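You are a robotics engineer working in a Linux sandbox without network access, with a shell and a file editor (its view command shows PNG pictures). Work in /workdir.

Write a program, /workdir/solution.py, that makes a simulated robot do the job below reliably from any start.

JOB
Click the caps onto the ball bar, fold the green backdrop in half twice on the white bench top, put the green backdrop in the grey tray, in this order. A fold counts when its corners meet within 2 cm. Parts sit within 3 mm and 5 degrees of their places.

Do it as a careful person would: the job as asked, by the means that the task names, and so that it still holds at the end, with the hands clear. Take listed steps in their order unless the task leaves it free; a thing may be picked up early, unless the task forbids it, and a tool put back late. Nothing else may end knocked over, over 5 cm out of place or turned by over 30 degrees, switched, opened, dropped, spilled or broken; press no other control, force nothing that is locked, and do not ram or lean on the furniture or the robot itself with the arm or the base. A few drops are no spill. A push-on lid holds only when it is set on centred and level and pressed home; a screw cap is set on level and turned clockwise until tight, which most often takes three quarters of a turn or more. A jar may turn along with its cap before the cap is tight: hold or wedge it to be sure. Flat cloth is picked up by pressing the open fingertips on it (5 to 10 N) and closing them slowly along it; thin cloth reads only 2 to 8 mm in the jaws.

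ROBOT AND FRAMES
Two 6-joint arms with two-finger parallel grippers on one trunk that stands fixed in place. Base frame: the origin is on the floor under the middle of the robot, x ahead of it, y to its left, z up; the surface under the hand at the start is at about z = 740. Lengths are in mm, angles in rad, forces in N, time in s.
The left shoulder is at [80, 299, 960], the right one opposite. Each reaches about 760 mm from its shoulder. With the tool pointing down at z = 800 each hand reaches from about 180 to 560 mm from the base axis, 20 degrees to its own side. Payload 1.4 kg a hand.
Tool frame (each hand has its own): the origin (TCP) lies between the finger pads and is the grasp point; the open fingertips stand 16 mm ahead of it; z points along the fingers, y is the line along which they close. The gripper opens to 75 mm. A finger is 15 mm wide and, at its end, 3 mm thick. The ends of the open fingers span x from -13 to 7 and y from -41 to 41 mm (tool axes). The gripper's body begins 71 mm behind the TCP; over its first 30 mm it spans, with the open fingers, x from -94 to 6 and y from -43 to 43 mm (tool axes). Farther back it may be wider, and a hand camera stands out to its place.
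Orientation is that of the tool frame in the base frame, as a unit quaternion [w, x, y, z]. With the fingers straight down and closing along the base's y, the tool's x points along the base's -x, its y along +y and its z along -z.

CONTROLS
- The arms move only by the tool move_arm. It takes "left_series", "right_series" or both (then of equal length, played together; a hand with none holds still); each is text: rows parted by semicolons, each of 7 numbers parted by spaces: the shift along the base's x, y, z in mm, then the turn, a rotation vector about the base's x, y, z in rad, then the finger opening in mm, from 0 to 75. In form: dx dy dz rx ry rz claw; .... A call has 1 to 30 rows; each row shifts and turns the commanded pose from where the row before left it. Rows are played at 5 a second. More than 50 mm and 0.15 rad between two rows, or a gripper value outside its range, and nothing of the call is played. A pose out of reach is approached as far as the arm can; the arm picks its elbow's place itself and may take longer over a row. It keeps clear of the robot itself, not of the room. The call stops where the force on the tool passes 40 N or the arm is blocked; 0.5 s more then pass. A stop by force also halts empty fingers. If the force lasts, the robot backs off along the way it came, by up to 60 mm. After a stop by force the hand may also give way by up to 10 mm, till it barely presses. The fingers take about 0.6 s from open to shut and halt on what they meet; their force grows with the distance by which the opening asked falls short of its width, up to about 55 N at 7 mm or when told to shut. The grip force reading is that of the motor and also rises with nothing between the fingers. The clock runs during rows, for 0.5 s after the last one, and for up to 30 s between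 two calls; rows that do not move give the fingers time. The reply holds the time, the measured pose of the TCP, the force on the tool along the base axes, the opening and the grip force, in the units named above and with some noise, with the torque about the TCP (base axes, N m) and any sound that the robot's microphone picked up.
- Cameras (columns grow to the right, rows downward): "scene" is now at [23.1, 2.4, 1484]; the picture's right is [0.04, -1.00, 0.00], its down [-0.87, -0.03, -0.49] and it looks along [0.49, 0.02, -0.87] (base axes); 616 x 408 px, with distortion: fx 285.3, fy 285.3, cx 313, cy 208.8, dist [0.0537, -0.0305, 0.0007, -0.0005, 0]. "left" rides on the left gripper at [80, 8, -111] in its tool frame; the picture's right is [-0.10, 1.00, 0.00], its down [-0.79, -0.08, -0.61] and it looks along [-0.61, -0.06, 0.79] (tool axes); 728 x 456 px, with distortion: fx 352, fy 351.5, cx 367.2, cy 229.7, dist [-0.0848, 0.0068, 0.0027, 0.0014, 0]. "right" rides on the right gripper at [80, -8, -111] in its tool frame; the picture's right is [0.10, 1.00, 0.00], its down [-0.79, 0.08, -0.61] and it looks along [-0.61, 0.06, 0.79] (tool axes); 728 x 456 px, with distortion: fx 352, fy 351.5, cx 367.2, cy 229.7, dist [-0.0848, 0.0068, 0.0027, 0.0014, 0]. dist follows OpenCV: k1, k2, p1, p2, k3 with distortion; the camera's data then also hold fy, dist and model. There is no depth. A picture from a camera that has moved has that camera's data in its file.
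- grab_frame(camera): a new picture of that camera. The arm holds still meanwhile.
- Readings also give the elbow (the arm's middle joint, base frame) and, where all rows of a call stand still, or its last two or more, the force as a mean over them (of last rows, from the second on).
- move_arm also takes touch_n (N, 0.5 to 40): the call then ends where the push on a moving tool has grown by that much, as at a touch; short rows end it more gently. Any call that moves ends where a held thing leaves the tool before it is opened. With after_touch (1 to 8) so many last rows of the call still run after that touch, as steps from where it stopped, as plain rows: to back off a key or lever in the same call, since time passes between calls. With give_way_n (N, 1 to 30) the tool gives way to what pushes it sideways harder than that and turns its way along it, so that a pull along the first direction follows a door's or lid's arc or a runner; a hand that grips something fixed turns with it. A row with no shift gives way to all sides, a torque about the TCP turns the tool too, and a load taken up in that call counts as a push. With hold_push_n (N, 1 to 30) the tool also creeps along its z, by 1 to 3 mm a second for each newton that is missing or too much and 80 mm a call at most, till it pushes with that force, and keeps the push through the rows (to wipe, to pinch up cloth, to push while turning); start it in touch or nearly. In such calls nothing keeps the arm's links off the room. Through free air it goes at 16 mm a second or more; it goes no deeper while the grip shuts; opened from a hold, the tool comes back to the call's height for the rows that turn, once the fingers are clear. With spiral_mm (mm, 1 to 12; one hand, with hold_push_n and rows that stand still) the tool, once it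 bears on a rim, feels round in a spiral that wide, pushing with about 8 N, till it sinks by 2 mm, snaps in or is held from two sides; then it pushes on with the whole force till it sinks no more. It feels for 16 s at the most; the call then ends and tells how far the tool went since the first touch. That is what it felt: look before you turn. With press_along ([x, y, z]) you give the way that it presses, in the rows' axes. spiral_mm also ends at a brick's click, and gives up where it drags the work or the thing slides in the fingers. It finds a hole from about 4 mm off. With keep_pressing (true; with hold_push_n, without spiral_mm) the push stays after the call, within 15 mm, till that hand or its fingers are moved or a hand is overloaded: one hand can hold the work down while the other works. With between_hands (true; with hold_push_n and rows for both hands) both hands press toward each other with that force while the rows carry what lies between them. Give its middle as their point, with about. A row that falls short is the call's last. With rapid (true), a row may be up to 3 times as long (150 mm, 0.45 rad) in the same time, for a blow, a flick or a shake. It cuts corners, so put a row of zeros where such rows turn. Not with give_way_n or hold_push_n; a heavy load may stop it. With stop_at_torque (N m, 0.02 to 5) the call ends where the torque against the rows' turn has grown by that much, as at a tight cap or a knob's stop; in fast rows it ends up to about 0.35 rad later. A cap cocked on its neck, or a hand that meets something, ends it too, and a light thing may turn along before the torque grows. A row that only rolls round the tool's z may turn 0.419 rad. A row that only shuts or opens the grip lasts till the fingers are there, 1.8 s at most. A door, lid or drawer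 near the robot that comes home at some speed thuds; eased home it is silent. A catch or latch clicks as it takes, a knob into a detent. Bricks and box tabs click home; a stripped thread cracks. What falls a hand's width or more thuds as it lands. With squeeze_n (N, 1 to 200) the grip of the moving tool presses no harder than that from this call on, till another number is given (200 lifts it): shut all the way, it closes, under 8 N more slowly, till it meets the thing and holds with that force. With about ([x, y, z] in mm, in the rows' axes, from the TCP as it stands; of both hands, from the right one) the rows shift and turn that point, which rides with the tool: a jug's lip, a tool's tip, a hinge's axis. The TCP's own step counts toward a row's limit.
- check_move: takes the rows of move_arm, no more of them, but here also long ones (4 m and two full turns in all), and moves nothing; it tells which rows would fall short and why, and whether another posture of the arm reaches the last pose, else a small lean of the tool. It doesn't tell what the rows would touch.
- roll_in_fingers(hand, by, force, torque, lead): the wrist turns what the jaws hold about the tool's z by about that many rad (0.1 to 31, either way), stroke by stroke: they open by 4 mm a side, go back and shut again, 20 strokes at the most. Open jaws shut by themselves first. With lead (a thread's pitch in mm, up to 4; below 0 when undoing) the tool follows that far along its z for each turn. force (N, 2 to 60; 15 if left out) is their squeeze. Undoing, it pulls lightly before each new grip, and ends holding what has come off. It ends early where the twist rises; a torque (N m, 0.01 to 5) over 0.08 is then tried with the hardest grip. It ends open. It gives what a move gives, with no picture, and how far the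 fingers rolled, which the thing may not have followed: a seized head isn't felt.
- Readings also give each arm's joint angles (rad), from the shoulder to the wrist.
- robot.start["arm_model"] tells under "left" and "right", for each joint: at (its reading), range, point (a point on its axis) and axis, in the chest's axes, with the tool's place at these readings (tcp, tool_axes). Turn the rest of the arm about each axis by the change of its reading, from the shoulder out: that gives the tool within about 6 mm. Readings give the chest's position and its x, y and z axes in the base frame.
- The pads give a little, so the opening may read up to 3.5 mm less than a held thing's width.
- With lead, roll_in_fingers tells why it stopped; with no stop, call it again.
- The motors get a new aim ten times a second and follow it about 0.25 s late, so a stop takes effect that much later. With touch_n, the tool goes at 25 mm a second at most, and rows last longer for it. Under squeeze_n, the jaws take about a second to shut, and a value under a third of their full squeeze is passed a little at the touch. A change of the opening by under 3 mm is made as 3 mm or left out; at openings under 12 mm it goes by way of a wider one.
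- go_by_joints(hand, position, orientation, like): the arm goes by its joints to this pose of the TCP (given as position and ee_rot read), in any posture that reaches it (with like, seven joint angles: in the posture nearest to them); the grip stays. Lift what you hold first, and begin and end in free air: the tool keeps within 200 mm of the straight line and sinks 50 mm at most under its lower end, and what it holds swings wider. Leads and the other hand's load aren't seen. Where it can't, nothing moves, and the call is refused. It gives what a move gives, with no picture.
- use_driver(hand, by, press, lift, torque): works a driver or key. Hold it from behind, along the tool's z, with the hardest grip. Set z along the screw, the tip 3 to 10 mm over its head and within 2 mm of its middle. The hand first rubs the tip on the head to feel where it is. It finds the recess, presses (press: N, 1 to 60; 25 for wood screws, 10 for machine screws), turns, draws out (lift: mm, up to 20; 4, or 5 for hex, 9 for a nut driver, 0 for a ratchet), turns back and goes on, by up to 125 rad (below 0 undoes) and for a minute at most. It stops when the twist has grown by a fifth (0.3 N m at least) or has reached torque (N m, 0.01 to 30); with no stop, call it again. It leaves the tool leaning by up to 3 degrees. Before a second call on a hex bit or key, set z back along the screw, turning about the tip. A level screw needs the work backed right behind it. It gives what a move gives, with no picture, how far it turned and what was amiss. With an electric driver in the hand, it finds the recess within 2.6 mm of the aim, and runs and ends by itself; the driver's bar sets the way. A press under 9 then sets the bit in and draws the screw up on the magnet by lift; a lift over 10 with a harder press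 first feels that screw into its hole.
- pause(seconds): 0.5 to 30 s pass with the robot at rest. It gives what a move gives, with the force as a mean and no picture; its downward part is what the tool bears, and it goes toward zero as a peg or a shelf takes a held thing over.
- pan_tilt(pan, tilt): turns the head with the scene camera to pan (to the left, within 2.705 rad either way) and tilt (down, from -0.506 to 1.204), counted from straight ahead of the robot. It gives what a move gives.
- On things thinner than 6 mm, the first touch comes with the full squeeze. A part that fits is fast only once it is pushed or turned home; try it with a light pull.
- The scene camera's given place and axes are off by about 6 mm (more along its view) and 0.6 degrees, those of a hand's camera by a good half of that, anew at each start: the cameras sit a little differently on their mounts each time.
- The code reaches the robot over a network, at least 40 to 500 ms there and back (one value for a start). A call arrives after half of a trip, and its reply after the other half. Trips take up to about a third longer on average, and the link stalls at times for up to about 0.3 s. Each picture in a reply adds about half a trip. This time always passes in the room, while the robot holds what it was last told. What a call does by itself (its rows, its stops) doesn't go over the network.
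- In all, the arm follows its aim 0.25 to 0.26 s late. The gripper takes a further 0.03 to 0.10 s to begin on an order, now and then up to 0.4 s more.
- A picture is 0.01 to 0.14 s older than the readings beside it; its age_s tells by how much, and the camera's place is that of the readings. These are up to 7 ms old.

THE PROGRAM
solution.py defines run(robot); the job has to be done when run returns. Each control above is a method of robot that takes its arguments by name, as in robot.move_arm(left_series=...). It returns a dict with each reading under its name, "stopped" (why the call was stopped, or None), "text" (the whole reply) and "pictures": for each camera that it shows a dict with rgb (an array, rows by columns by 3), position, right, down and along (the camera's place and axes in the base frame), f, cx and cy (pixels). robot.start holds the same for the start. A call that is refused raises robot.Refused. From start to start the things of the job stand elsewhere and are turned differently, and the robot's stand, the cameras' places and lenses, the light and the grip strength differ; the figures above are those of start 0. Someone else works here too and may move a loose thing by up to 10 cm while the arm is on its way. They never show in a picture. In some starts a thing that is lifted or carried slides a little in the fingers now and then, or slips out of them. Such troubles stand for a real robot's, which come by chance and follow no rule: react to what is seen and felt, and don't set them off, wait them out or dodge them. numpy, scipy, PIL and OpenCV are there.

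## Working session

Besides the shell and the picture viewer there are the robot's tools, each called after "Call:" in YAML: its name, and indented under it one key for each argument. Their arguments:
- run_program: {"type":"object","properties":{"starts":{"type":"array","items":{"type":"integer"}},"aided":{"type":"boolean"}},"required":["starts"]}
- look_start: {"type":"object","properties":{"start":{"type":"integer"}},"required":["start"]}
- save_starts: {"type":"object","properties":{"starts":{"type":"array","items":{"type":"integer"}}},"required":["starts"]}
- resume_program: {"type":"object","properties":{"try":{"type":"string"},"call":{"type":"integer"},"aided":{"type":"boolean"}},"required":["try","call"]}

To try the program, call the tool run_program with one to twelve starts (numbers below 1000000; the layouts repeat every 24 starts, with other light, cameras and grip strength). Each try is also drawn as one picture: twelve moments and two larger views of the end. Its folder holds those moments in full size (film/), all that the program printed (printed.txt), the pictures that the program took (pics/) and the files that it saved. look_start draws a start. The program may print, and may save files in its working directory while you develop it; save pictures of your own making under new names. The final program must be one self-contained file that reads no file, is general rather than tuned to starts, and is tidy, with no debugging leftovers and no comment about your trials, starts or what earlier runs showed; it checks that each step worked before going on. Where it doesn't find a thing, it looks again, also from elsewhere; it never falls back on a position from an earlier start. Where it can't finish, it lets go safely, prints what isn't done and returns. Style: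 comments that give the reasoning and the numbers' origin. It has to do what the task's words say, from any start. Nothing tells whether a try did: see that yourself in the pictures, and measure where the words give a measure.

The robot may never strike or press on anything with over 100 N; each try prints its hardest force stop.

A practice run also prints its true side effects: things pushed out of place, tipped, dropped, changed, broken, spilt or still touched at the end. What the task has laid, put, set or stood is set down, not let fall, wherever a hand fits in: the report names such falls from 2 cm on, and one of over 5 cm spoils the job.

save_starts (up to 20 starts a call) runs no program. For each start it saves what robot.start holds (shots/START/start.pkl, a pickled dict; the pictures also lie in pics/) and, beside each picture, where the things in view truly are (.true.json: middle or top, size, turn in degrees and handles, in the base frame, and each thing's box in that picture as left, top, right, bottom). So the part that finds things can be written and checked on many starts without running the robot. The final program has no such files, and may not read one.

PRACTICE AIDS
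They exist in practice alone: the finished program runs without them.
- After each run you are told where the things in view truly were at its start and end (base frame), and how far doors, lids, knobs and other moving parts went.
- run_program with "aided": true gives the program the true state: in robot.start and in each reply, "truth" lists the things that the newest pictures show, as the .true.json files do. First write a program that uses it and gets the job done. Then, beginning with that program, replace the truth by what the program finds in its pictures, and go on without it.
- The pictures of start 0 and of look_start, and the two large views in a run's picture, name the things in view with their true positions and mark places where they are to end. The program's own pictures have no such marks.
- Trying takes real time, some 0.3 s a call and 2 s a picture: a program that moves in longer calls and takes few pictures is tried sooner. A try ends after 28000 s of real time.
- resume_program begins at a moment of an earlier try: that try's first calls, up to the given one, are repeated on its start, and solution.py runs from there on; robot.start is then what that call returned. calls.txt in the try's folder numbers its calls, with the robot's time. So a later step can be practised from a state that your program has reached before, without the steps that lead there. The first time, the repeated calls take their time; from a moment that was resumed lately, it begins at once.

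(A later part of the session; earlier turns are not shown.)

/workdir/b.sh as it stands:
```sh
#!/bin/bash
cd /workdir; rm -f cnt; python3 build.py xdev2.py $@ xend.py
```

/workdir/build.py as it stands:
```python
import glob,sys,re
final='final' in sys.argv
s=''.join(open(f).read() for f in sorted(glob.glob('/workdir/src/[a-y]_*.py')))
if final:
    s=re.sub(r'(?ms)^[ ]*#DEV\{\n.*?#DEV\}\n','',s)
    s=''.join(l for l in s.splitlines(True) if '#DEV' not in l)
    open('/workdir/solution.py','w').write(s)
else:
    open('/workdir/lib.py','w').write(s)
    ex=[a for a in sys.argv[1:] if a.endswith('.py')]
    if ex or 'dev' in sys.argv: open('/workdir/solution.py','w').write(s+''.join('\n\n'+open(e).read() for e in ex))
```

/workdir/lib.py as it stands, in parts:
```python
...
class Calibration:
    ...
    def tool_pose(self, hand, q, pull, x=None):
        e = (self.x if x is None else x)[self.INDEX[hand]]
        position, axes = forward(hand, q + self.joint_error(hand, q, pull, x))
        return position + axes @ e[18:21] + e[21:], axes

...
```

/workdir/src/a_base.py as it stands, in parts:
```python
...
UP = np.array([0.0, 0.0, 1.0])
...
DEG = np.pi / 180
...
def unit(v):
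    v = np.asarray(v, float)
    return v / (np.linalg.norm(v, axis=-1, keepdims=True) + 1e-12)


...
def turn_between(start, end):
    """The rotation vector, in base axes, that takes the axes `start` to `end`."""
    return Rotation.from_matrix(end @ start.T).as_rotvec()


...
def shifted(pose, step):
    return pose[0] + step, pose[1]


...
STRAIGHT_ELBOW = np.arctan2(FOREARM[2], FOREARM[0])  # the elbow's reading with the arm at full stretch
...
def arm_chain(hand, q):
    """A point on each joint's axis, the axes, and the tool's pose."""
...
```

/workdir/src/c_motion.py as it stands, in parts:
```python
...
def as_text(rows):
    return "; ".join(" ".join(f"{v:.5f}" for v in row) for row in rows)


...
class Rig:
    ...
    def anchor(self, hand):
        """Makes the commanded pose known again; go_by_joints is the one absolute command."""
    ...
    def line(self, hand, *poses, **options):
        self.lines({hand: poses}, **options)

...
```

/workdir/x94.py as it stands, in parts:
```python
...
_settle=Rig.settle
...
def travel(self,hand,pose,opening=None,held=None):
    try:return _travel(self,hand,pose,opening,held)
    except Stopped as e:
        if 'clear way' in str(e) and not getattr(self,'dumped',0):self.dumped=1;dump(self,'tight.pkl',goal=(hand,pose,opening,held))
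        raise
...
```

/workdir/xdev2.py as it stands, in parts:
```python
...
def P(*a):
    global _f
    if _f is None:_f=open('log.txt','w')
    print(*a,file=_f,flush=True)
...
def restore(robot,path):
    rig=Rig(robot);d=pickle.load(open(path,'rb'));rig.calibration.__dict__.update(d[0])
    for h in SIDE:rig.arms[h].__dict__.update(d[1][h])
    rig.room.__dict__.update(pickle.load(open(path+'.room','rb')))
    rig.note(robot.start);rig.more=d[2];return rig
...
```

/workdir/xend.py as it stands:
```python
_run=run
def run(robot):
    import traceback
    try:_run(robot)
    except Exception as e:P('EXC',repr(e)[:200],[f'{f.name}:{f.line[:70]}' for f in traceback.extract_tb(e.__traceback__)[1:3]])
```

```bash
cd /workdir && grep -v "^    S" runs/215_start220/log.txt | cut -c1-200; grep "^    S\|^old\|^new" runs/215_start220/log.txt | head -34| sed 's/pull.*//' | cut -c1-200
```

```text
old 0.62 []
new 0.62 [ 7.2  9.1  6.2 12.4  6.  23.7]
old 0.62 []
new 0.62 [8.2 7.1 7.8]
old 0.62 []
new 0.62 [8.  3.2 5.  4.4 3.4]
old 0.66 []
new 0.66 [9.6 8.9]
old 0.66 []
new 0.66 [ 7.2  9.5  8.2 12.1  4.1  4.2]
old 0.66 []
new 0.66 [ 7.8  8.7 10.3  8.   6. ]
old 0.45 []
new 0.45 [13.2]
  REPLY 333.4 ['left hand out of reach, approached as far as the arm can: row 1 (row 1: the arm is stretched; short by 11.0 mm and 0.017 rad)']
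EXC Stopped('a pose was out of reach') ["run:f(rig,'left',pose,2.0,6);P(name,q[2],np.array(rig.misses))", 'settle:self.play({hand: [arm.rows_to(arm.goal + arm.lead, arm.opening), np.r_']
    S [ 1.5  2.6  3.8  0.  -1.1  0.1] [0 0 1 1 1 0] step [ 0.   0.  -0.8  0.3  0.7  0. ] got [ 0.1 -0.3 -1.2  0.3  0.7  0. ] lead [-0.2 -1.2 -0.9  1.   0.8  0.4] 
    S [-2.8  1.8 -6.1 -0.7  0.5 -0.2] [0 0 1 0 1 0] step [ 0.  -0.   0.9  0.   0.5  0. ] got [0.1 0.2 1.  0.3 0.5 0. ] lead [-0.2 -1.   0.9  0.7  0.9  0.4] 
    S [ 2.3  1.9  3.2 -1.1 -1.4 -0.4] [1 0 0 1 1 1] step [-0.6 -0.   0.  -0.8 -1.7 -0.2] got [-0.3 -0.2 -0.7 -0.2 -0.9 -0.1] lead [-0.4 -1.1  0.6 -1.  -0.8 -0.6] 
    S [-0.6  1.  -3.5 -0.3 -0.2 -0.2] [0 0 1 1 1 0] step [ 0.   0.   0.7 -0.5  0.3  0. ] got [ 0.1  0.3  1.5 -0.9  0.2  0.1] lead [-0.2 -1.   1.3 -1.6  0.8 -0.4] 
    S [ 1.7  1.4  7.  -0.3 -1.2 -0.4] [0 0 1 1 1 1] step [ 0.   0.  -1.4  0.8  0.3 -0.3] got [ 0.  -0.2 -0.3  0.   0.1 -0.1] lead [-0.2 -1.2 -0.9  1.   0.9 -0.6] 
    S [-0.2  0.9  3.1 -0.6 -0.5 -0.3] [0 0 1 1 1 0] step [ 0.  -0.  -0.7  0.7  0.2  0. ] got [ 0.  -0.2 -0.6  0.4  0.1  0. ] lead [-0.2 -1.1 -2.   1.9  1.  -0.4] 
old 0.62 []
    S [ 1.2  2.3  6.6  0.2 -1.2  0. ] [0 1 0 0 1 0] step [ 0.  -0.7  0.   0.   0.6  0. ] got [ 0.1 -0.4 -1.5 -0.2  0.4  0. ] lead [-0.2 -3.3  0.6 -0.7  0.8 -0.4] 
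    S [-5.6  1.4 -6.8 -0.4  1.4 -0.1] [0 1 0 1 1 0] step [0.  0.4 0.  1.3 0.5 0. ] got [-0.1  1.6 -1.5  2.8  0.4  0. ] lead [-0.2  1.7  0.6  1.   1.1 -0.4] 
    S [ 2.1  0.2  5.4 -0.5 -2.2 -0.4] [0 1 0 1 0 0] step [ 0.  -0.4  0.  -0.4  0.   0. ] got [0.  0.  0.9 0.  0.  0. ] lead [-0.2 -1.7  0.6 -1.   0.6 -0.4] 
    S [ 5.1  0.4 10.8 -0.4 -3.2 -0.4] [0 1 0 1 0 0] step [ 0.  -0.9  0.  -1.   0.   0. ] got [ 0.  -0.2 -0.6 -0.3  0.   0. ] lead [-0.2 -2.3 -0.2 -1.5  0.6 -0.4] 
    S [ 1.8  0.2  5.3 -0.5 -2.  -0.4] [0 1 0 1 0 0] step [ 0.  -0.4  0.  -0.3  0.   0. ] got [ 0.1 -0.5 -3.2 -0.5  0.   0. ] lead [-0.2 -3.   0.4 -2.2  0.6 -0.4] 
    S [-11.3  -0.1 -20.6  -0.9   3.1  -0.4] [0 1 0 1 0 1] step [ 0.   1.4  0.   2.4  0.  -0.2] got [ 0.   5.8 -6.4  6.7  0.   0. ] lead [-0.2  1.7  0.6  1.   0.6 -0.6] 
new 0.62 [ 7.2  9.1  6.2 12.4  6.  23.7]
old 0.62 []
new 0.62 [8.2 7.1 7.8]
old 0.62 []
new 0.62 [8.  3.2 5.  4.4 3.4]
    S [ 2.9  1.1 17.9  0.5 -2.3  0.1] [0 1 0 0 1 1] step [ 0.  -1.5  0.  -0.   0.3 -0.4] got [ 0.1 -0.4  0.3 -0.2  0.3 -0.4] lead [ 0.2 -1.8  0.7 -0.7  0.8 -0.9] 
    S [ 2.5  1.2 15.2 -0.1 -1.9  0.2] [0 1 0 0 1 0] step [ 0.  -1.3  0.   0.   0.4  0. ] got [ 0.  -0.2 -1.3  0.2  0.1 -0.1] lead [ 0.2 -2.9  0.4 -0.5  0.8 -0.4] 
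    S [-1.3  0.7  4.3 -0.3 -0.4  0.1] [0 0 1 1 1 0] step [ 0.  -0.  -1.4  1.9  0.2  0. ] got [ 0.  -0.7 -3.6  2.8  0.   0.1] lead [ 0.2 -1.4 -0.9  1.   1.1 -0.4] 
    S [ -5.6   0.5 -22.9  -0.3   1.6   0.1] [0 0 1 1 1 0] step [ 0.  -0.   3.6 -1.6  0.2  0. ] got [ 0.   0.6  4.3 -0.4  0.6  0. ] lead [ 0.2 -0.7  1.3 -1.   1.4 -0.4] 
    S [ 7.2 -0.6 15.4 -0.4 -3.9 -0.5] [0 0 1 1 1 0] step [ 0.  -0.  -1.7 -0.8 -0.3  0. ] got [ 0.  -0.1 -1.1 -1.5 -0.3  0. ] lead [ 0.2 -1.2 -0.9 -2.2 -0.8 -0.4] 
old 0.66 []
    S [ 2.1  1.3  9.1  0.1 -1.8  0.1] [0 1 0 1 1 0] step [ 0.  -0.6  0.  -0.5  0.4  0. ] got [-0.1 -0.4 -1.3 -0.8  0.2  0. ] lead [-0.2 -1.8  0.7 -2.4  0.8  0.4] 
    S [-4.6 -1.6 -7.4 -0.2  1.2 -0.2] [0 0 0 1 1 0] step [ 0.   0.   0.   1.9 -0.4  0. ] got [ 0.   0.   0.   2.4 -0.6  0. ] lead [-0.1 -1.4  0.7  1.  -0.8  0.4] 
new 0.66 [9.6 8.9]
old 0.66 []
new 0.66 [ 7.2  9.5  8.2 12.1  4.1  4.2]
old 0.66 []
new 0.66 [ 7.8  8.7 10.3  8.   6. ]
    S [ 1.3  2.3 12.5  0.  -1.3 -0. ] [0 0 1 1 1 0] step [ 0.  -0.  -2.2  1.5  1.   0. ] got [-0.1  0.  -3.5  1.6  0.8  0. ] lead [ 0.1 -0.6 -0.9  1.   1.2 -0.4] 
    S [-3.8  0.5 -7.7 -0.2  1.2 -0.6] [0 0 1 1 1 1] step [ 0.  -0.   1.   0.4 -0.3  0.2] got [ 0.   0.7 -1.4  2.2 -0.1  0.1] lead [ 0.2 -0.6  0.9  1.  -0.8  0.6] 
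    S [ 0.4 -0.4 -4.9 -0.7 -0.6 -0.5] [0 0 1 1 1 1] step [ 0.  -0.   1.  -1.1 -0.2  0.2] got [ 0.   0.5 -1.1  0.5 -0.2  0.2] lead [ 0.2 -1.3  2.1 -1.  -1.   0.6] 
```

```bash
cd /workdir && cat > x96.py <<'E'
import re
def probe(rig,tag):
    arm=rig.arms['left'];o=[]
    for q in ([0.0,1.4,STRAIGHT_ELBOW,0.0,1.57,0],[0.0,0.6,STRAIGHT_ELBOW,0.7,1.57,0],[0.9,1.4,STRAIGHT_ELBOW,0.0,1.57,0]):
        pts,_,pose=arm_chain('left',np.array(q));p=pose[0]+12*unit(pts[3]-pts[1])
        t=rig.robot.check_move(left_series=as_text([np.r_[p-arm.told[0],turn_between(arm.told[1],pose[1]),arm.opening]]))['text']
        o.append(re.findall(r'short by ([\d.]+) mm and ([\d.]+) rad',t) or t[:150])
    P('PROBE',tag,o)
def run(robot):
    rig=restore(robot,'/workdir/runs/213_start220/caps4.pkl');arm=rig.arms['left']
    probe(rig,'resumed');arm.adrift=True;rig.anchor('left');probe(rig,'anchored')
    Q=[[-0.06,1.15,0.62,0.8,1.56,0.94],[-0.02,1.24,0.66,0.18,1.39,-0.56]]
    for q in Q:
        pose=rig.calibration.tool_pose('left',np.array(q),0.0)
        rig.travel('left',shifted(pose,25*UP),58);probe(rig,'travelled')
        for k in range(2):
            rig.line('left',shifted(pose,24*UP),step=8);P('up',(arm.q-arm.goal)/DEG,arm.lead/DEG);rig.line('left',pose,step=6);P('down',(arm.q-arm.goal)/DEG,arm.lead/DEG);rig.misses=[]
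            rig.verbose=1
            _settle(rig,'left',pose,2.0,5);P(q[2],np.array(rig.misses));probe(rig,'settled')
E
./b.sh x94.py x96.py
```

```text
(no output)
```

Call:
resume_program:
  try: "213_start220"
  call: 119
  aided: true

```text
start 220: the program ran to its end; ended at 240 s after 50 calls; force stops 0; side effects: none; picture: runs/216_start220/film.png
truly, at the start (base frame, mm): sphere cap middle [381.0, 436.0, 759.0], turned -113.0 degrees; sphere cap middle [459.0, 395.0, 759.0], turned 19.0 degrees; sphere cap middle [662.0, 305.0, 759.0], turned 58.0 degrees; sphere cap middle [773.0, 303.0, 759.0], turned 151.0 degrees; green backdrop middle [551.0, 37.0, 741.0], its own corners [[384.0, 213.0, 741.0], [413.0, -165.0, 741.0], [720.0, -139.0, 741.0], [687.0, 237.0, 742.0]], 99% lying open; white bench top top [598.0, -295.0, 740.0], turned -90.0 degrees; tray top [534.0, -341.0, 744.0], turned -90.0 degrees; ball bar middle [483.0, 290.0, 771.0], turned -90.0 degrees
truly, at the end (base frame, mm): sphere cap middle [588.0, 290.0, 783.0], turned -105.0 degrees; sphere cap middle [518.0, 289.0, 783.0], turned -105.0 degrees; sphere cap middle [662.0, 305.0, 759.0], turned 58.0 degrees; sphere cap middle [773.0, 303.0, 759.0], turned 151.0 degrees; green backdrop middle [551.0, 37.0, 741.0], its own corners [[384.0, 213.0, 741.0], [413.0, -165.0, 741.0], [720.0, -139.0, 741.0], [687.0, 237.0, 742.0]], 99% lying open; white bench top top [598.0, -295.0, 740.0], turned -90.0 degrees; tray top [534.0, -341.0, 744.0], turned -90.0 degrees; ball bar middle [483.0, 289.0, 771.0], turned -90.0 degrees; grey tray middle [534.0, -341.0, 752.0], turned -90.0 degrees
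```

```bash
cd /workdir && sed 's/pull.*//' runs/216_start220/log.txt | cut -c1-230
```

```text
PROBE resumed [[('16.0', '0.017')], [('23.0', '0.052')], [('18.0', '0.035')]]
PROBE anchored [[('15.0', '0.017')], [('22.0', '0.052')], [('17.0', '0.035')]]
PROBE travelled [[('30.0', '0.209')], [('34.0', '0.087')], [('19.0', '0.052')]]
up [ 0.1  4.3 -4.1  1.7  0.1 -0.1] [-0.4  1.   1.1 -1.2 -1.1  0.7]
down [ 0.1  1.2 -0.8  1.1  0.1  0.1] [-0.4 -2.1  1.1 -1.2 -1.1  0.7]
    S [ 3.8  2.1 10.2 -0.  -2.   0.2] [0 1 0 1 1 0] step [ 0.  -0.9 -0.  -0.5  0.5  0. ] got [ 0.  -2.   1.2 -1.4  0.3  0. ] lead [-0.2 -3.3  0.6 -2.3  0.8  0.4] 
    S [-0.6  1.1 -5.7 -0.4  0.7  0. ] [0 1 0 0 1 0] step [0.  0.5 0.  0.  0.3 0. ] got [ 0.   0.1  0.5 -0.7  0.5 -0.1] lead [-0.2  1.7 -0.6 -0.7  1.1  0.4] 
    S [-1.7 -0.5 -3.3 -1.1  0.9 -0.2] [0 1 0 1 1 1] step [ 0.   0.3 -0.   0.4 -0.2  0.3] got [ 0.   0.6 -0.3  0.2 -0.3  0.1] lead [-0.2  2.1 -0.6  1.  -0.8  0.6] 
0.62 [11.2  5.9  4. ]
PROBE settled [[('31.0', '0.192')], [('32.0', '0.087')], [('19.0', '0.052')]]
up [-0.1 -0.4  1.5 -1.   0.2 -0.2] [-0.4  2.1 -1.1  1.2 -1.1 -0.7]
down [-0.1  0.6  0.1  0.6 -0.1 -0.2] [-0.4 -2.1  1.1 -1.2 -1.1 -0.7]
    S [ 3.8  1.3  8.4  0.1 -1.7  0.2] [0 1 0 1 1 0] step [ 0.  -0.7 -0.  -0.6  0.3  0. ] got [ 0.  -1.   0.2 -1.2  0.3  0. ] lead [-0.2 -2.7  0.6 -1.8  0.8 -0.4] 
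    S [-1.6  0.3 -2.8 -0.3  0.8  0.1] [0 1 0 1 0 0] step [0.  0.2 0.  0.3 0.  0. ] got [-0.1  0.1  0.6  0.1 -0.1 -0.1] lead [-0.2  1.7  0.4  1.   0.6 -0.4] 
0.62 [9.5 3.3]
PROBE settled [[('26.0', '0.157')], [('32.0', '0.087')], [('19.0', '0.052')]]
PROBE travelled [[('41.0', '0.227')], [('28.0', '0.035')], [('26.0', '0.035')]]
up [ 0.1  0.8 -0.3  0.1 -0.1 -0.1] [ 0.4  2.3  0.5 -1.2 -1.1 -0.7]
down [ 0.1  0.6  0.8  0.1 -0.1 -0.1] [ 0.4  2.3  1.2 -1.2 -1.1 -0.7]
    S [ 4.  -0.9 13.1  0.1 -1.8 -0.1] [0 1 0 1 1 0] step [ 0.  -0.8  0.  -0.9 -0.3  0. ] got [ 0.  -0.2  2.  -1.4 -0.1  0. ] lead [ 0.2 -1.8  0.4 -1.3 -1.  -0.4] 
    S [ 6.4 -0.6 21.3  0.1 -2.3 -0. ] [0 1 0 1 1 0] step [ 0.  -1.4 -0.  -1.3 -0.2  0. ] got [ 0.  -1.3 -0.1 -0.6 -0.1  0. ] lead [ 0.2 -2.4 -0.7 -1.  -1.2 -0.4] 
    S [ 2.1 -0.5  3.   0.1  0.1  0.1] [0 0 0 1 0 1] step [ 0.   0.   0.  -0.8  0.   0.2] got [ 0.  -0.2  0.2 -1.1  0.1  0.1] lead [ 0.2 -1.4 -0.6 -1.7 -0.6  0.6] 
0.66 [13.8 22.4  3.7]
PROBE settled [[('32.0', '0.192')], [('24.0', '0.035')], [('26.0', '0.035')]]
up [-0.2 -0.9 -0.4 -1.1  0.1 -0.1] [-0.2  0.6 -1.2  1.2  1.1 -0.4]
down [-0.1  0.6  0.4  1.   0.3 -0.1] [-0.2  2.3  1.2 -1.2  1.1 -0.4]
    S [ 5.   0.2 12.8 -0.1 -2.4 -0.2] [0 1 0 1 0 0] step [ 0.  -0.7  0.  -1.4  0.   0. ] got [-0.1 -0.3  0.  -1.7 -0.1  0. ] lead [-0.2 -1.8  0.7 -2.2  0.6 -0.3] 
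    S [ 0.1 -2.2  4.4 -0.1 -0.1 -0.3] [0 1 0 0 1 1] step [ 0.  -0.4 -0.  -0.  -0.6  0.2] got [ 0.   0.   0.   0.  -0.3  0.1] lead [-0.  -2.2  0.7 -0.7 -0.8  0.6] 
    S [ 0.1 -1.6  4.3 -0.  -0.1 -0. ] [0 1 0 0 1 1] step [ 0.  -0.3  0.  -0.  -0.4  0.2] got [ 0.  -0.1  0.1  0.  -0.6  0.2] lead [-0.  -2.7  0.7 -0.7 -1.2  0.6] 
    S [ 0.3  0.3  4.   0.5 -0.1  0.5] [0 1 0 0 1 0] step [ 0.  -0.3  0.   0.   0.2  0. ] got [-0.1  0.   0.   0.   0.2  0. ] lead [-0.  -3.   0.7 -0.7  0.8  0.4] 
    S [ 0.3 -1.3  4.   0.4 -0.1  0.2] [0 1 0 0 1 0] step [ 0.  -0.3  0.   0.  -0.3  0. ] got [ 0.1 -1.  -0.3  0.1 -0.2  0. ] lead [ 0.  -3.6  0.7 -0.7 -0.8  0.4] 
0.66 [14.   4.9  4.6  4.1  4.3]
PROBE settled [[('30.0', '0.192')], [('27.0', '0.035')], [('26.0', '0.035')]]
```

```bash
cd /workdir; ls src; wc -l src/*; cat b.sh; cat build.py | head -60
```

```text
a_base.py
b_vision.py
b_zroom.py
c_motion.py
d_caps.py
e_cloth.py
f_main.py
   159 src/a_base.py
   725 src/b_vision.py
   122 src/b_zroom.py
   426 src/c_motion.py
   411 src/d_caps.py
   612 src/e_cloth.py
    25 src/f_main.py
  2480 total
#!/bin/bash
cd /workdir; rm -f cnt; python3 build.py xdev2.py $@ xend.py
import glob,sys,re
final='final' in sys.argv
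s=''.join(open(f).read() for f in sorted(glob.glob('/workdir/src/[a-y]_*.py')))
if final:
    s=re.sub(r'(?ms)^[ ]*#DEV\{\n.*?#DEV\}\n','',s)
    s=''.join(l for l in s.splitlines(True) if '#DEV' not in l)
    open('/workdir/solution.py','w').write(s)
else:
    open('/workdir/lib.py','w').write(s)
    ex=[a for a in sys.argv[1:] if a.endswith('.py')]
    if ex or 'dev' in sys.argv: open('/workdir/solution.py','w').write(s+''.join('\n\n'+open(e).read() for e in ex))
```

```bash
cd /workdir; grep -n "^def \|^class \|^    def " src/*.py | head -250
```

```text
src/a_base.py:22:class Failure(Exception):
src/a_base.py:26:def unit(v):
src/a_base.py:31:def turn(rotvec):
src/a_base.py:35:def turn_between(start, end):
src/a_base.py:40:def turn_about(axis, angle):
src/a_base.py:48:def level(angle):
src/a_base.py:53:def heading(v):
src/a_base.py:57:def tool_axes(yaw=0.0, lean=0.0, side=0.0):
src/a_base.py:62:def shifted(pose, step):
src/a_base.py:66:def blend(a, b, t):
src/a_base.py:70:def from_frame(frame, local):
src/a_base.py:75:def in_frame(frame, points):
src/a_base.py:79:def cylinder(centre, axis, radius, length, count=40):
src/a_base.py:87:def grid(*values):
src/a_base.py:92:def slopes(function, x, step):
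src/a_base.py:115:def arm_root(hand):
src/a_base.py:119:def arm_chain(hand, q):
src/a_base.py:137:def forward(hand, q):
src/a_base.py:141:def inverse(hand, position, axes):
src/b_vision.py:25:def gripper_parts(opening):
src/b_vision.py:37:def grown(mask, pixels):
src/b_vision.py:42:class View:
src/b_vision.py:45:    def __init__(self, camera, picture):
src/b_vision.py:63:    def flat(self, points, pose=None):
src/b_vision.py:69:    def distort(self, flat):
src/b_vision.py:79:    def pixels(self, points, pose=None):
src/b_vision.py:82:    def on_plane(self, pixels, z):
src/b_vision.py:92:    def sample(image, pixels, outside):
src/b_vision.py:98:    def sees(self, points):
src/b_vision.py:101:    def cover(self, bodies, pose=None, grow=0):
src/b_vision.py:110:    def outline(self, body, pose=None, gap=4, whole=False):
src/b_vision.py:133:    def find_edges(self, kind, pixels, normals, reach, hidden):
src/b_vision.py:150:def robust_step(misfit, x, prior, step, scale, noise=1.5):
src/b_vision.py:164:def nudged(pose, x):
src/b_vision.py:172:def nominal_mount(hand):
src/b_vision.py:180:def fit_mount(view):
src/b_vision.py:217:def cap_body(centre, axis):
src/b_vision.py:223:def bar_bodies(bar, eye, capped):
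src/b_vision.py:240:def search_bar(view, poses):
src/b_vision.py:258:def find_bar(view):
src/b_vision.py:271:def match_cap(view, caps, reach):
src/b_vision.py:290:def fit_cap(view, cap, ways, spread):
src/b_vision.py:317:def fit_resting_cap(view, cap):
src/b_vision.py:322:def find_cap(view, near, reach):
src/b_vision.py:335:def end_brightness(view, cap):
src/b_vision.py:360:def raised(points, z=CLOTH_Z):
src/b_vision.py:365:def rectangle(frame, depth, width):
src/b_vision.py:369:def frame_of(corners):
src/b_vision.py:375:def size_of(corners):
src/b_vision.py:381:def find_cloth(view, on_bench, z=CLOTH_Z):
src/b_vision.py:402:def fit_line(points, scale):
src/b_vision.py:413:def find_border(view, points, inward, reach):
src/b_vision.py:424:def crossing(first, second):
src/b_vision.py:429:def find_corner(view, corners, k, doubt, span=70.0):
src/b_vision.py:449:def fit_outline(view, corners, doubt, z=CLOTH_Z + 2):
src/b_vision.py:472:def lies_at(view, corners, margin=10):
src/b_vision.py:486:def tray_body(tray):
src/b_vision.py:492:def find_tray(view, near):
src/b_vision.py:526:class Calibration:
src/b_vision.py:542:    def __init__(self):
src/b_vision.py:555:    def bar(self):
src/b_vision.py:559:    def cloth(self):
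src/b_vision.py:562:    def set_landmark(self, name, value, spread):
src/b_vision.py:568:    def loosen(self, name, spread):
src/b_vision.py:573:    def joint_error(self, hand, q, pull, x=None):
src/b_vision.py:577:    def tool_pose(self, hand, q, pull, x=None):
src/b_vision.py:582:    def motor_angles(self, hand, pose, pull=0.0):
src/b_vision.py:588:    def camera_pose(self, view, x=None):
src/b_vision.py:597:    def local_problem(self, view, landmark):
src/b_vision.py:614:    def absorb(self, link, prior, step, information):
src/b_vision.py:621:    def see_bar(self, view, capped=(), unsure=()):
src/b_vision.py:695:    def see_cloth(self, view):
src/b_zroom.py:10:def hand_balls(hand, opening):
src/b_zroom.py:21:def body_balls(hand, pose, opening):
src/b_zroom.py:39:def gap_between(first, second):
src/b_zroom.py:45:def box_distance(points, low, high):
src/b_zroom.py:50:def cylinder_distance(points, centre, axis, radius, length):
src/b_zroom.py:64:class Room:
src/b_zroom.py:67:    def __init__(self, calibration):
src/b_zroom.py:74:    def inside_bench(self, points):
src/b_zroom.py:79:    def seat(self, ball):
src/b_zroom.py:82:    def distance(self, points, cap=None, ball=None):
src/b_zroom.py:97:    def clearance(self, hand, pose, opening, **spared):
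src/b_zroom.py:116:    def ease(self, hand, pose, opening, **spared):
src/c_motion.py:16:class Stopped(Exception):
src/c_motion.py:20:def as_text(rows):
src/c_motion.py:24:def unstretched(q):
src/c_motion.py:31:class Arm:
src/c_motion.py:34:    def __init__(self, hand, calibration, reply):
src/c_motion.py:43:    def read(self, reply):
src/c_motion.py:49:    def band(self):
src/c_motion.py:60:    def pull(self):
src/c_motion.py:65:    def pose(self):
src/c_motion.py:70:    def target(self):
src/c_motion.py:74:    def angles(self, pose):
src/c_motion.py:77:    def give(self, force):
src/c_motion.py:82:    def rows_to(self, command, opening):
src/c_motion.py:89:    def step_to(self, q, opening, extra=0.0):
src/c_motion.py:97:class Rig:
src/c_motion.py:100:    def __init__(self, robot):
src/c_motion.py:109:    def note(self, reply):
src/c_motion.py:116:    def play(self, rows, **options):
src/c_motion.py:136:    def anchor(self, hand):
src/c_motion.py:151:    def follow(self, paths, opening=None, **options):
src/c_motion.py:156:    def lines(self, ways, step=20.0, opening=None, **options):
src/c_motion.py:167:    def line(self, hand, *poses, **options):
src/c_motion.py:170:    def joint_path(self, start, end):
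src/c_motion.py:174:    def swing(self, goals, opening=None):
src/c_motion.py:180:    def path_clearance(self, hand, path, opening, held=None, **spared):
src/c_motion.py:196:    def allows(self, hand, path):
src/c_motion.py:210:    def paths_to(self, hand, pose):
src/c_motion.py:227:    def travel(self, hand, pose, opening=None, held=None):
src/c_motion.py:246:    def back_off(self, hand):
src/c_motion.py:260:    def go_home(self, *hands):
src/c_motion.py:265:    def settle(self, hand, pose=None, within=1.2, tries=14):
src/c_motion.py:300:    def grip(self, openings, rows=3, **options):
src/c_motion.py:305:    def turn_head(self, pan, tilt):
src/c_motion.py:310:    def as_view(self, camera, picture):
src/c_motion.py:321:    def look(self, camera):
src/c_motion.py:333:def let_go(rig):
src/c_motion.py:356:def viewpoints(rig, hand, target, ranges):
src/c_motion.py:368:def track_bar(rig, view, unsure=()):
src/c_motion.py:384:def calibrate(rig, hand, target, learn, count, ranges, turns=np.inf):
src/c_motion.py:406:def get_bearings(rig):
src/d_caps.py:24:def grips(rows):
src/d_caps.py:28:def holding_poses(grip, place):
src/d_caps.py:42:def holding_pose(grip, place, spin):
src/d_caps.py:47:def way_out(axes):
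src/d_caps.py:53:def rate_holding(room, grip, place, **spared):
src/d_caps.py:65:def rate_balls(room, grip, cap=None):
src/d_caps.py:75:def rate_grips_for_balls(room, cap=None):
src/d_caps.py:86:def perched_on(room, cap):
src/d_caps.py:91:def find_perched(view, room, ball):
src/d_caps.py:97:def survey_caps(rig):
src/d_caps.py:125:def cap_view(rig):
src/d_caps.py:135:def find_again(view, room, cap, reach):
src/d_caps.py:146:def inspect_cap(rig, cap):
src/d_caps.py:176:def holds_cap(rig):
src/d_caps.py:181:def choose_grip(room, cap):
src/d_caps.py:192:def take_cap(rig, cap):
src/d_caps.py:221:def plan_roll(room, cap):
src/d_caps.py:227:    def gain(way):
src/d_caps.py:254:def roll_cap(rig, cap):
src/d_caps.py:273:def see_grip(rig, view, grip):
src/d_caps.py:288:def choose_resting_place(room, grip, near):
src/d_caps.py:314:def lay_cap_down(rig, grip):
src/d_caps.py:329:def press_home(rig, pose):
src/d_caps.py:349:def click_cap(rig, grip, ball, spin):
src/d_caps.py:378:def click_caps(rig):
src/e_cloth.py:14:def on_tips(points, axes, opening=8.0):
src/e_cloth.py:20:def rate_poses(rig, hand, options, opening):
src/e_cloth.py:29:def easiest(rig, hand, options, opening):
src/e_cloth.py:34:def room_round(room, corners):
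src/e_cloth.py:40:def press(rig, poses, opening, force, hover=11):
src/e_cloth.py:55:def lift_off(rig, hands, opening=None):
src/e_cloth.py:62:def drag(rig, ways):
src/e_cloth.py:77:def shut_slowly(rig, hands, opening):
src/e_cloth.py:87:class Hook:
src/e_cloth.py:91:    def __init__(self, edge, inward, lean, bite, gap, thickness, most_tilt):
src/e_cloth.py:95:    def pose(self, width=None):
src/e_cloth.py:103:    def set_down(self, rig, force, within):
src/e_cloth.py:122:    def shut(self, rig, force):
src/e_cloth.py:137:def holds_cloth(rig, hands, least=ONE_LAYER):
src/e_cloth.py:141:def carry(rig, ways, step):
src/e_cloth.py:163:def side_pinch(hand, corners, tilt):
src/e_cloth.py:170:def drape_poses(hand, fold, span, tilt, last_lean, way=DRAPE):
src/e_cloth.py:178:def draw_spots(corners):
src/e_cloth.py:184:def plan_pinch(rig, corners):
src/e_cloth.py:206:def draw_near(rig, corners, place):
src/e_cloth.py:218:def plan_strip(rig, corners, span, tilts):
src/e_cloth.py:226:    def rate_drape(hand, lean):
src/e_cloth.py:230:    def rate_second_fold(lean):
src/e_cloth.py:246:def fingertips(arm):
src/e_cloth.py:250:def off_middle(rig, corners):
src/e_cloth.py:262:def smooth_out(rig, poses):
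src/e_cloth.py:271:def pinch_sides(rig, corners, tilts, fussy):
src/e_cloth.py:300:def fold_once(rig, corners, fussy):
src/e_cloth.py:345:def far_frame(corners, k):
src/e_cloth.py:350:def end_hook(corners, lean):
src/e_cloth.py:355:def lay_pose(end, y, z, side, lean):
src/e_cloth.py:361:def second_fold_poses(room, strip, lean, share=1.0):
src/e_cloth.py:370:def least_lean(rig, pose_for, lean):
src/e_cloth.py:377:def look_at_sides(rig, corners, doubt, sides):
src/e_cloth.py:388:def fold_again(rig, corners):
src/e_cloth.py:433:def stroke(rig, corners, depth, back, slant):
src/e_cloth.py:438:    def poses(lean):
src/e_cloth.py:470:def track_tray(rig, view):
src/e_cloth.py:480:def in_tray(room, view, corners):
src/e_cloth.py:487:def fold_hook(corners):
src/e_cloth.py:492:def stow_way(rig, pin, yaw, lane):
src/e_cloth.py:511:def slide_packet(rig, corners, shift, floor):
src/e_cloth.py:520:def stow(rig, corners):
src/e_cloth.py:549:def survey_cloth(rig):
src/e_cloth.py:562:def count_folds(corners, fill):
src/e_cloth.py:570:def calibrate_on_cloth(rig):
src/e_cloth.py:581:def fold_and_stow(rig, done):
src/f_main.py:11:def run(robot):
```

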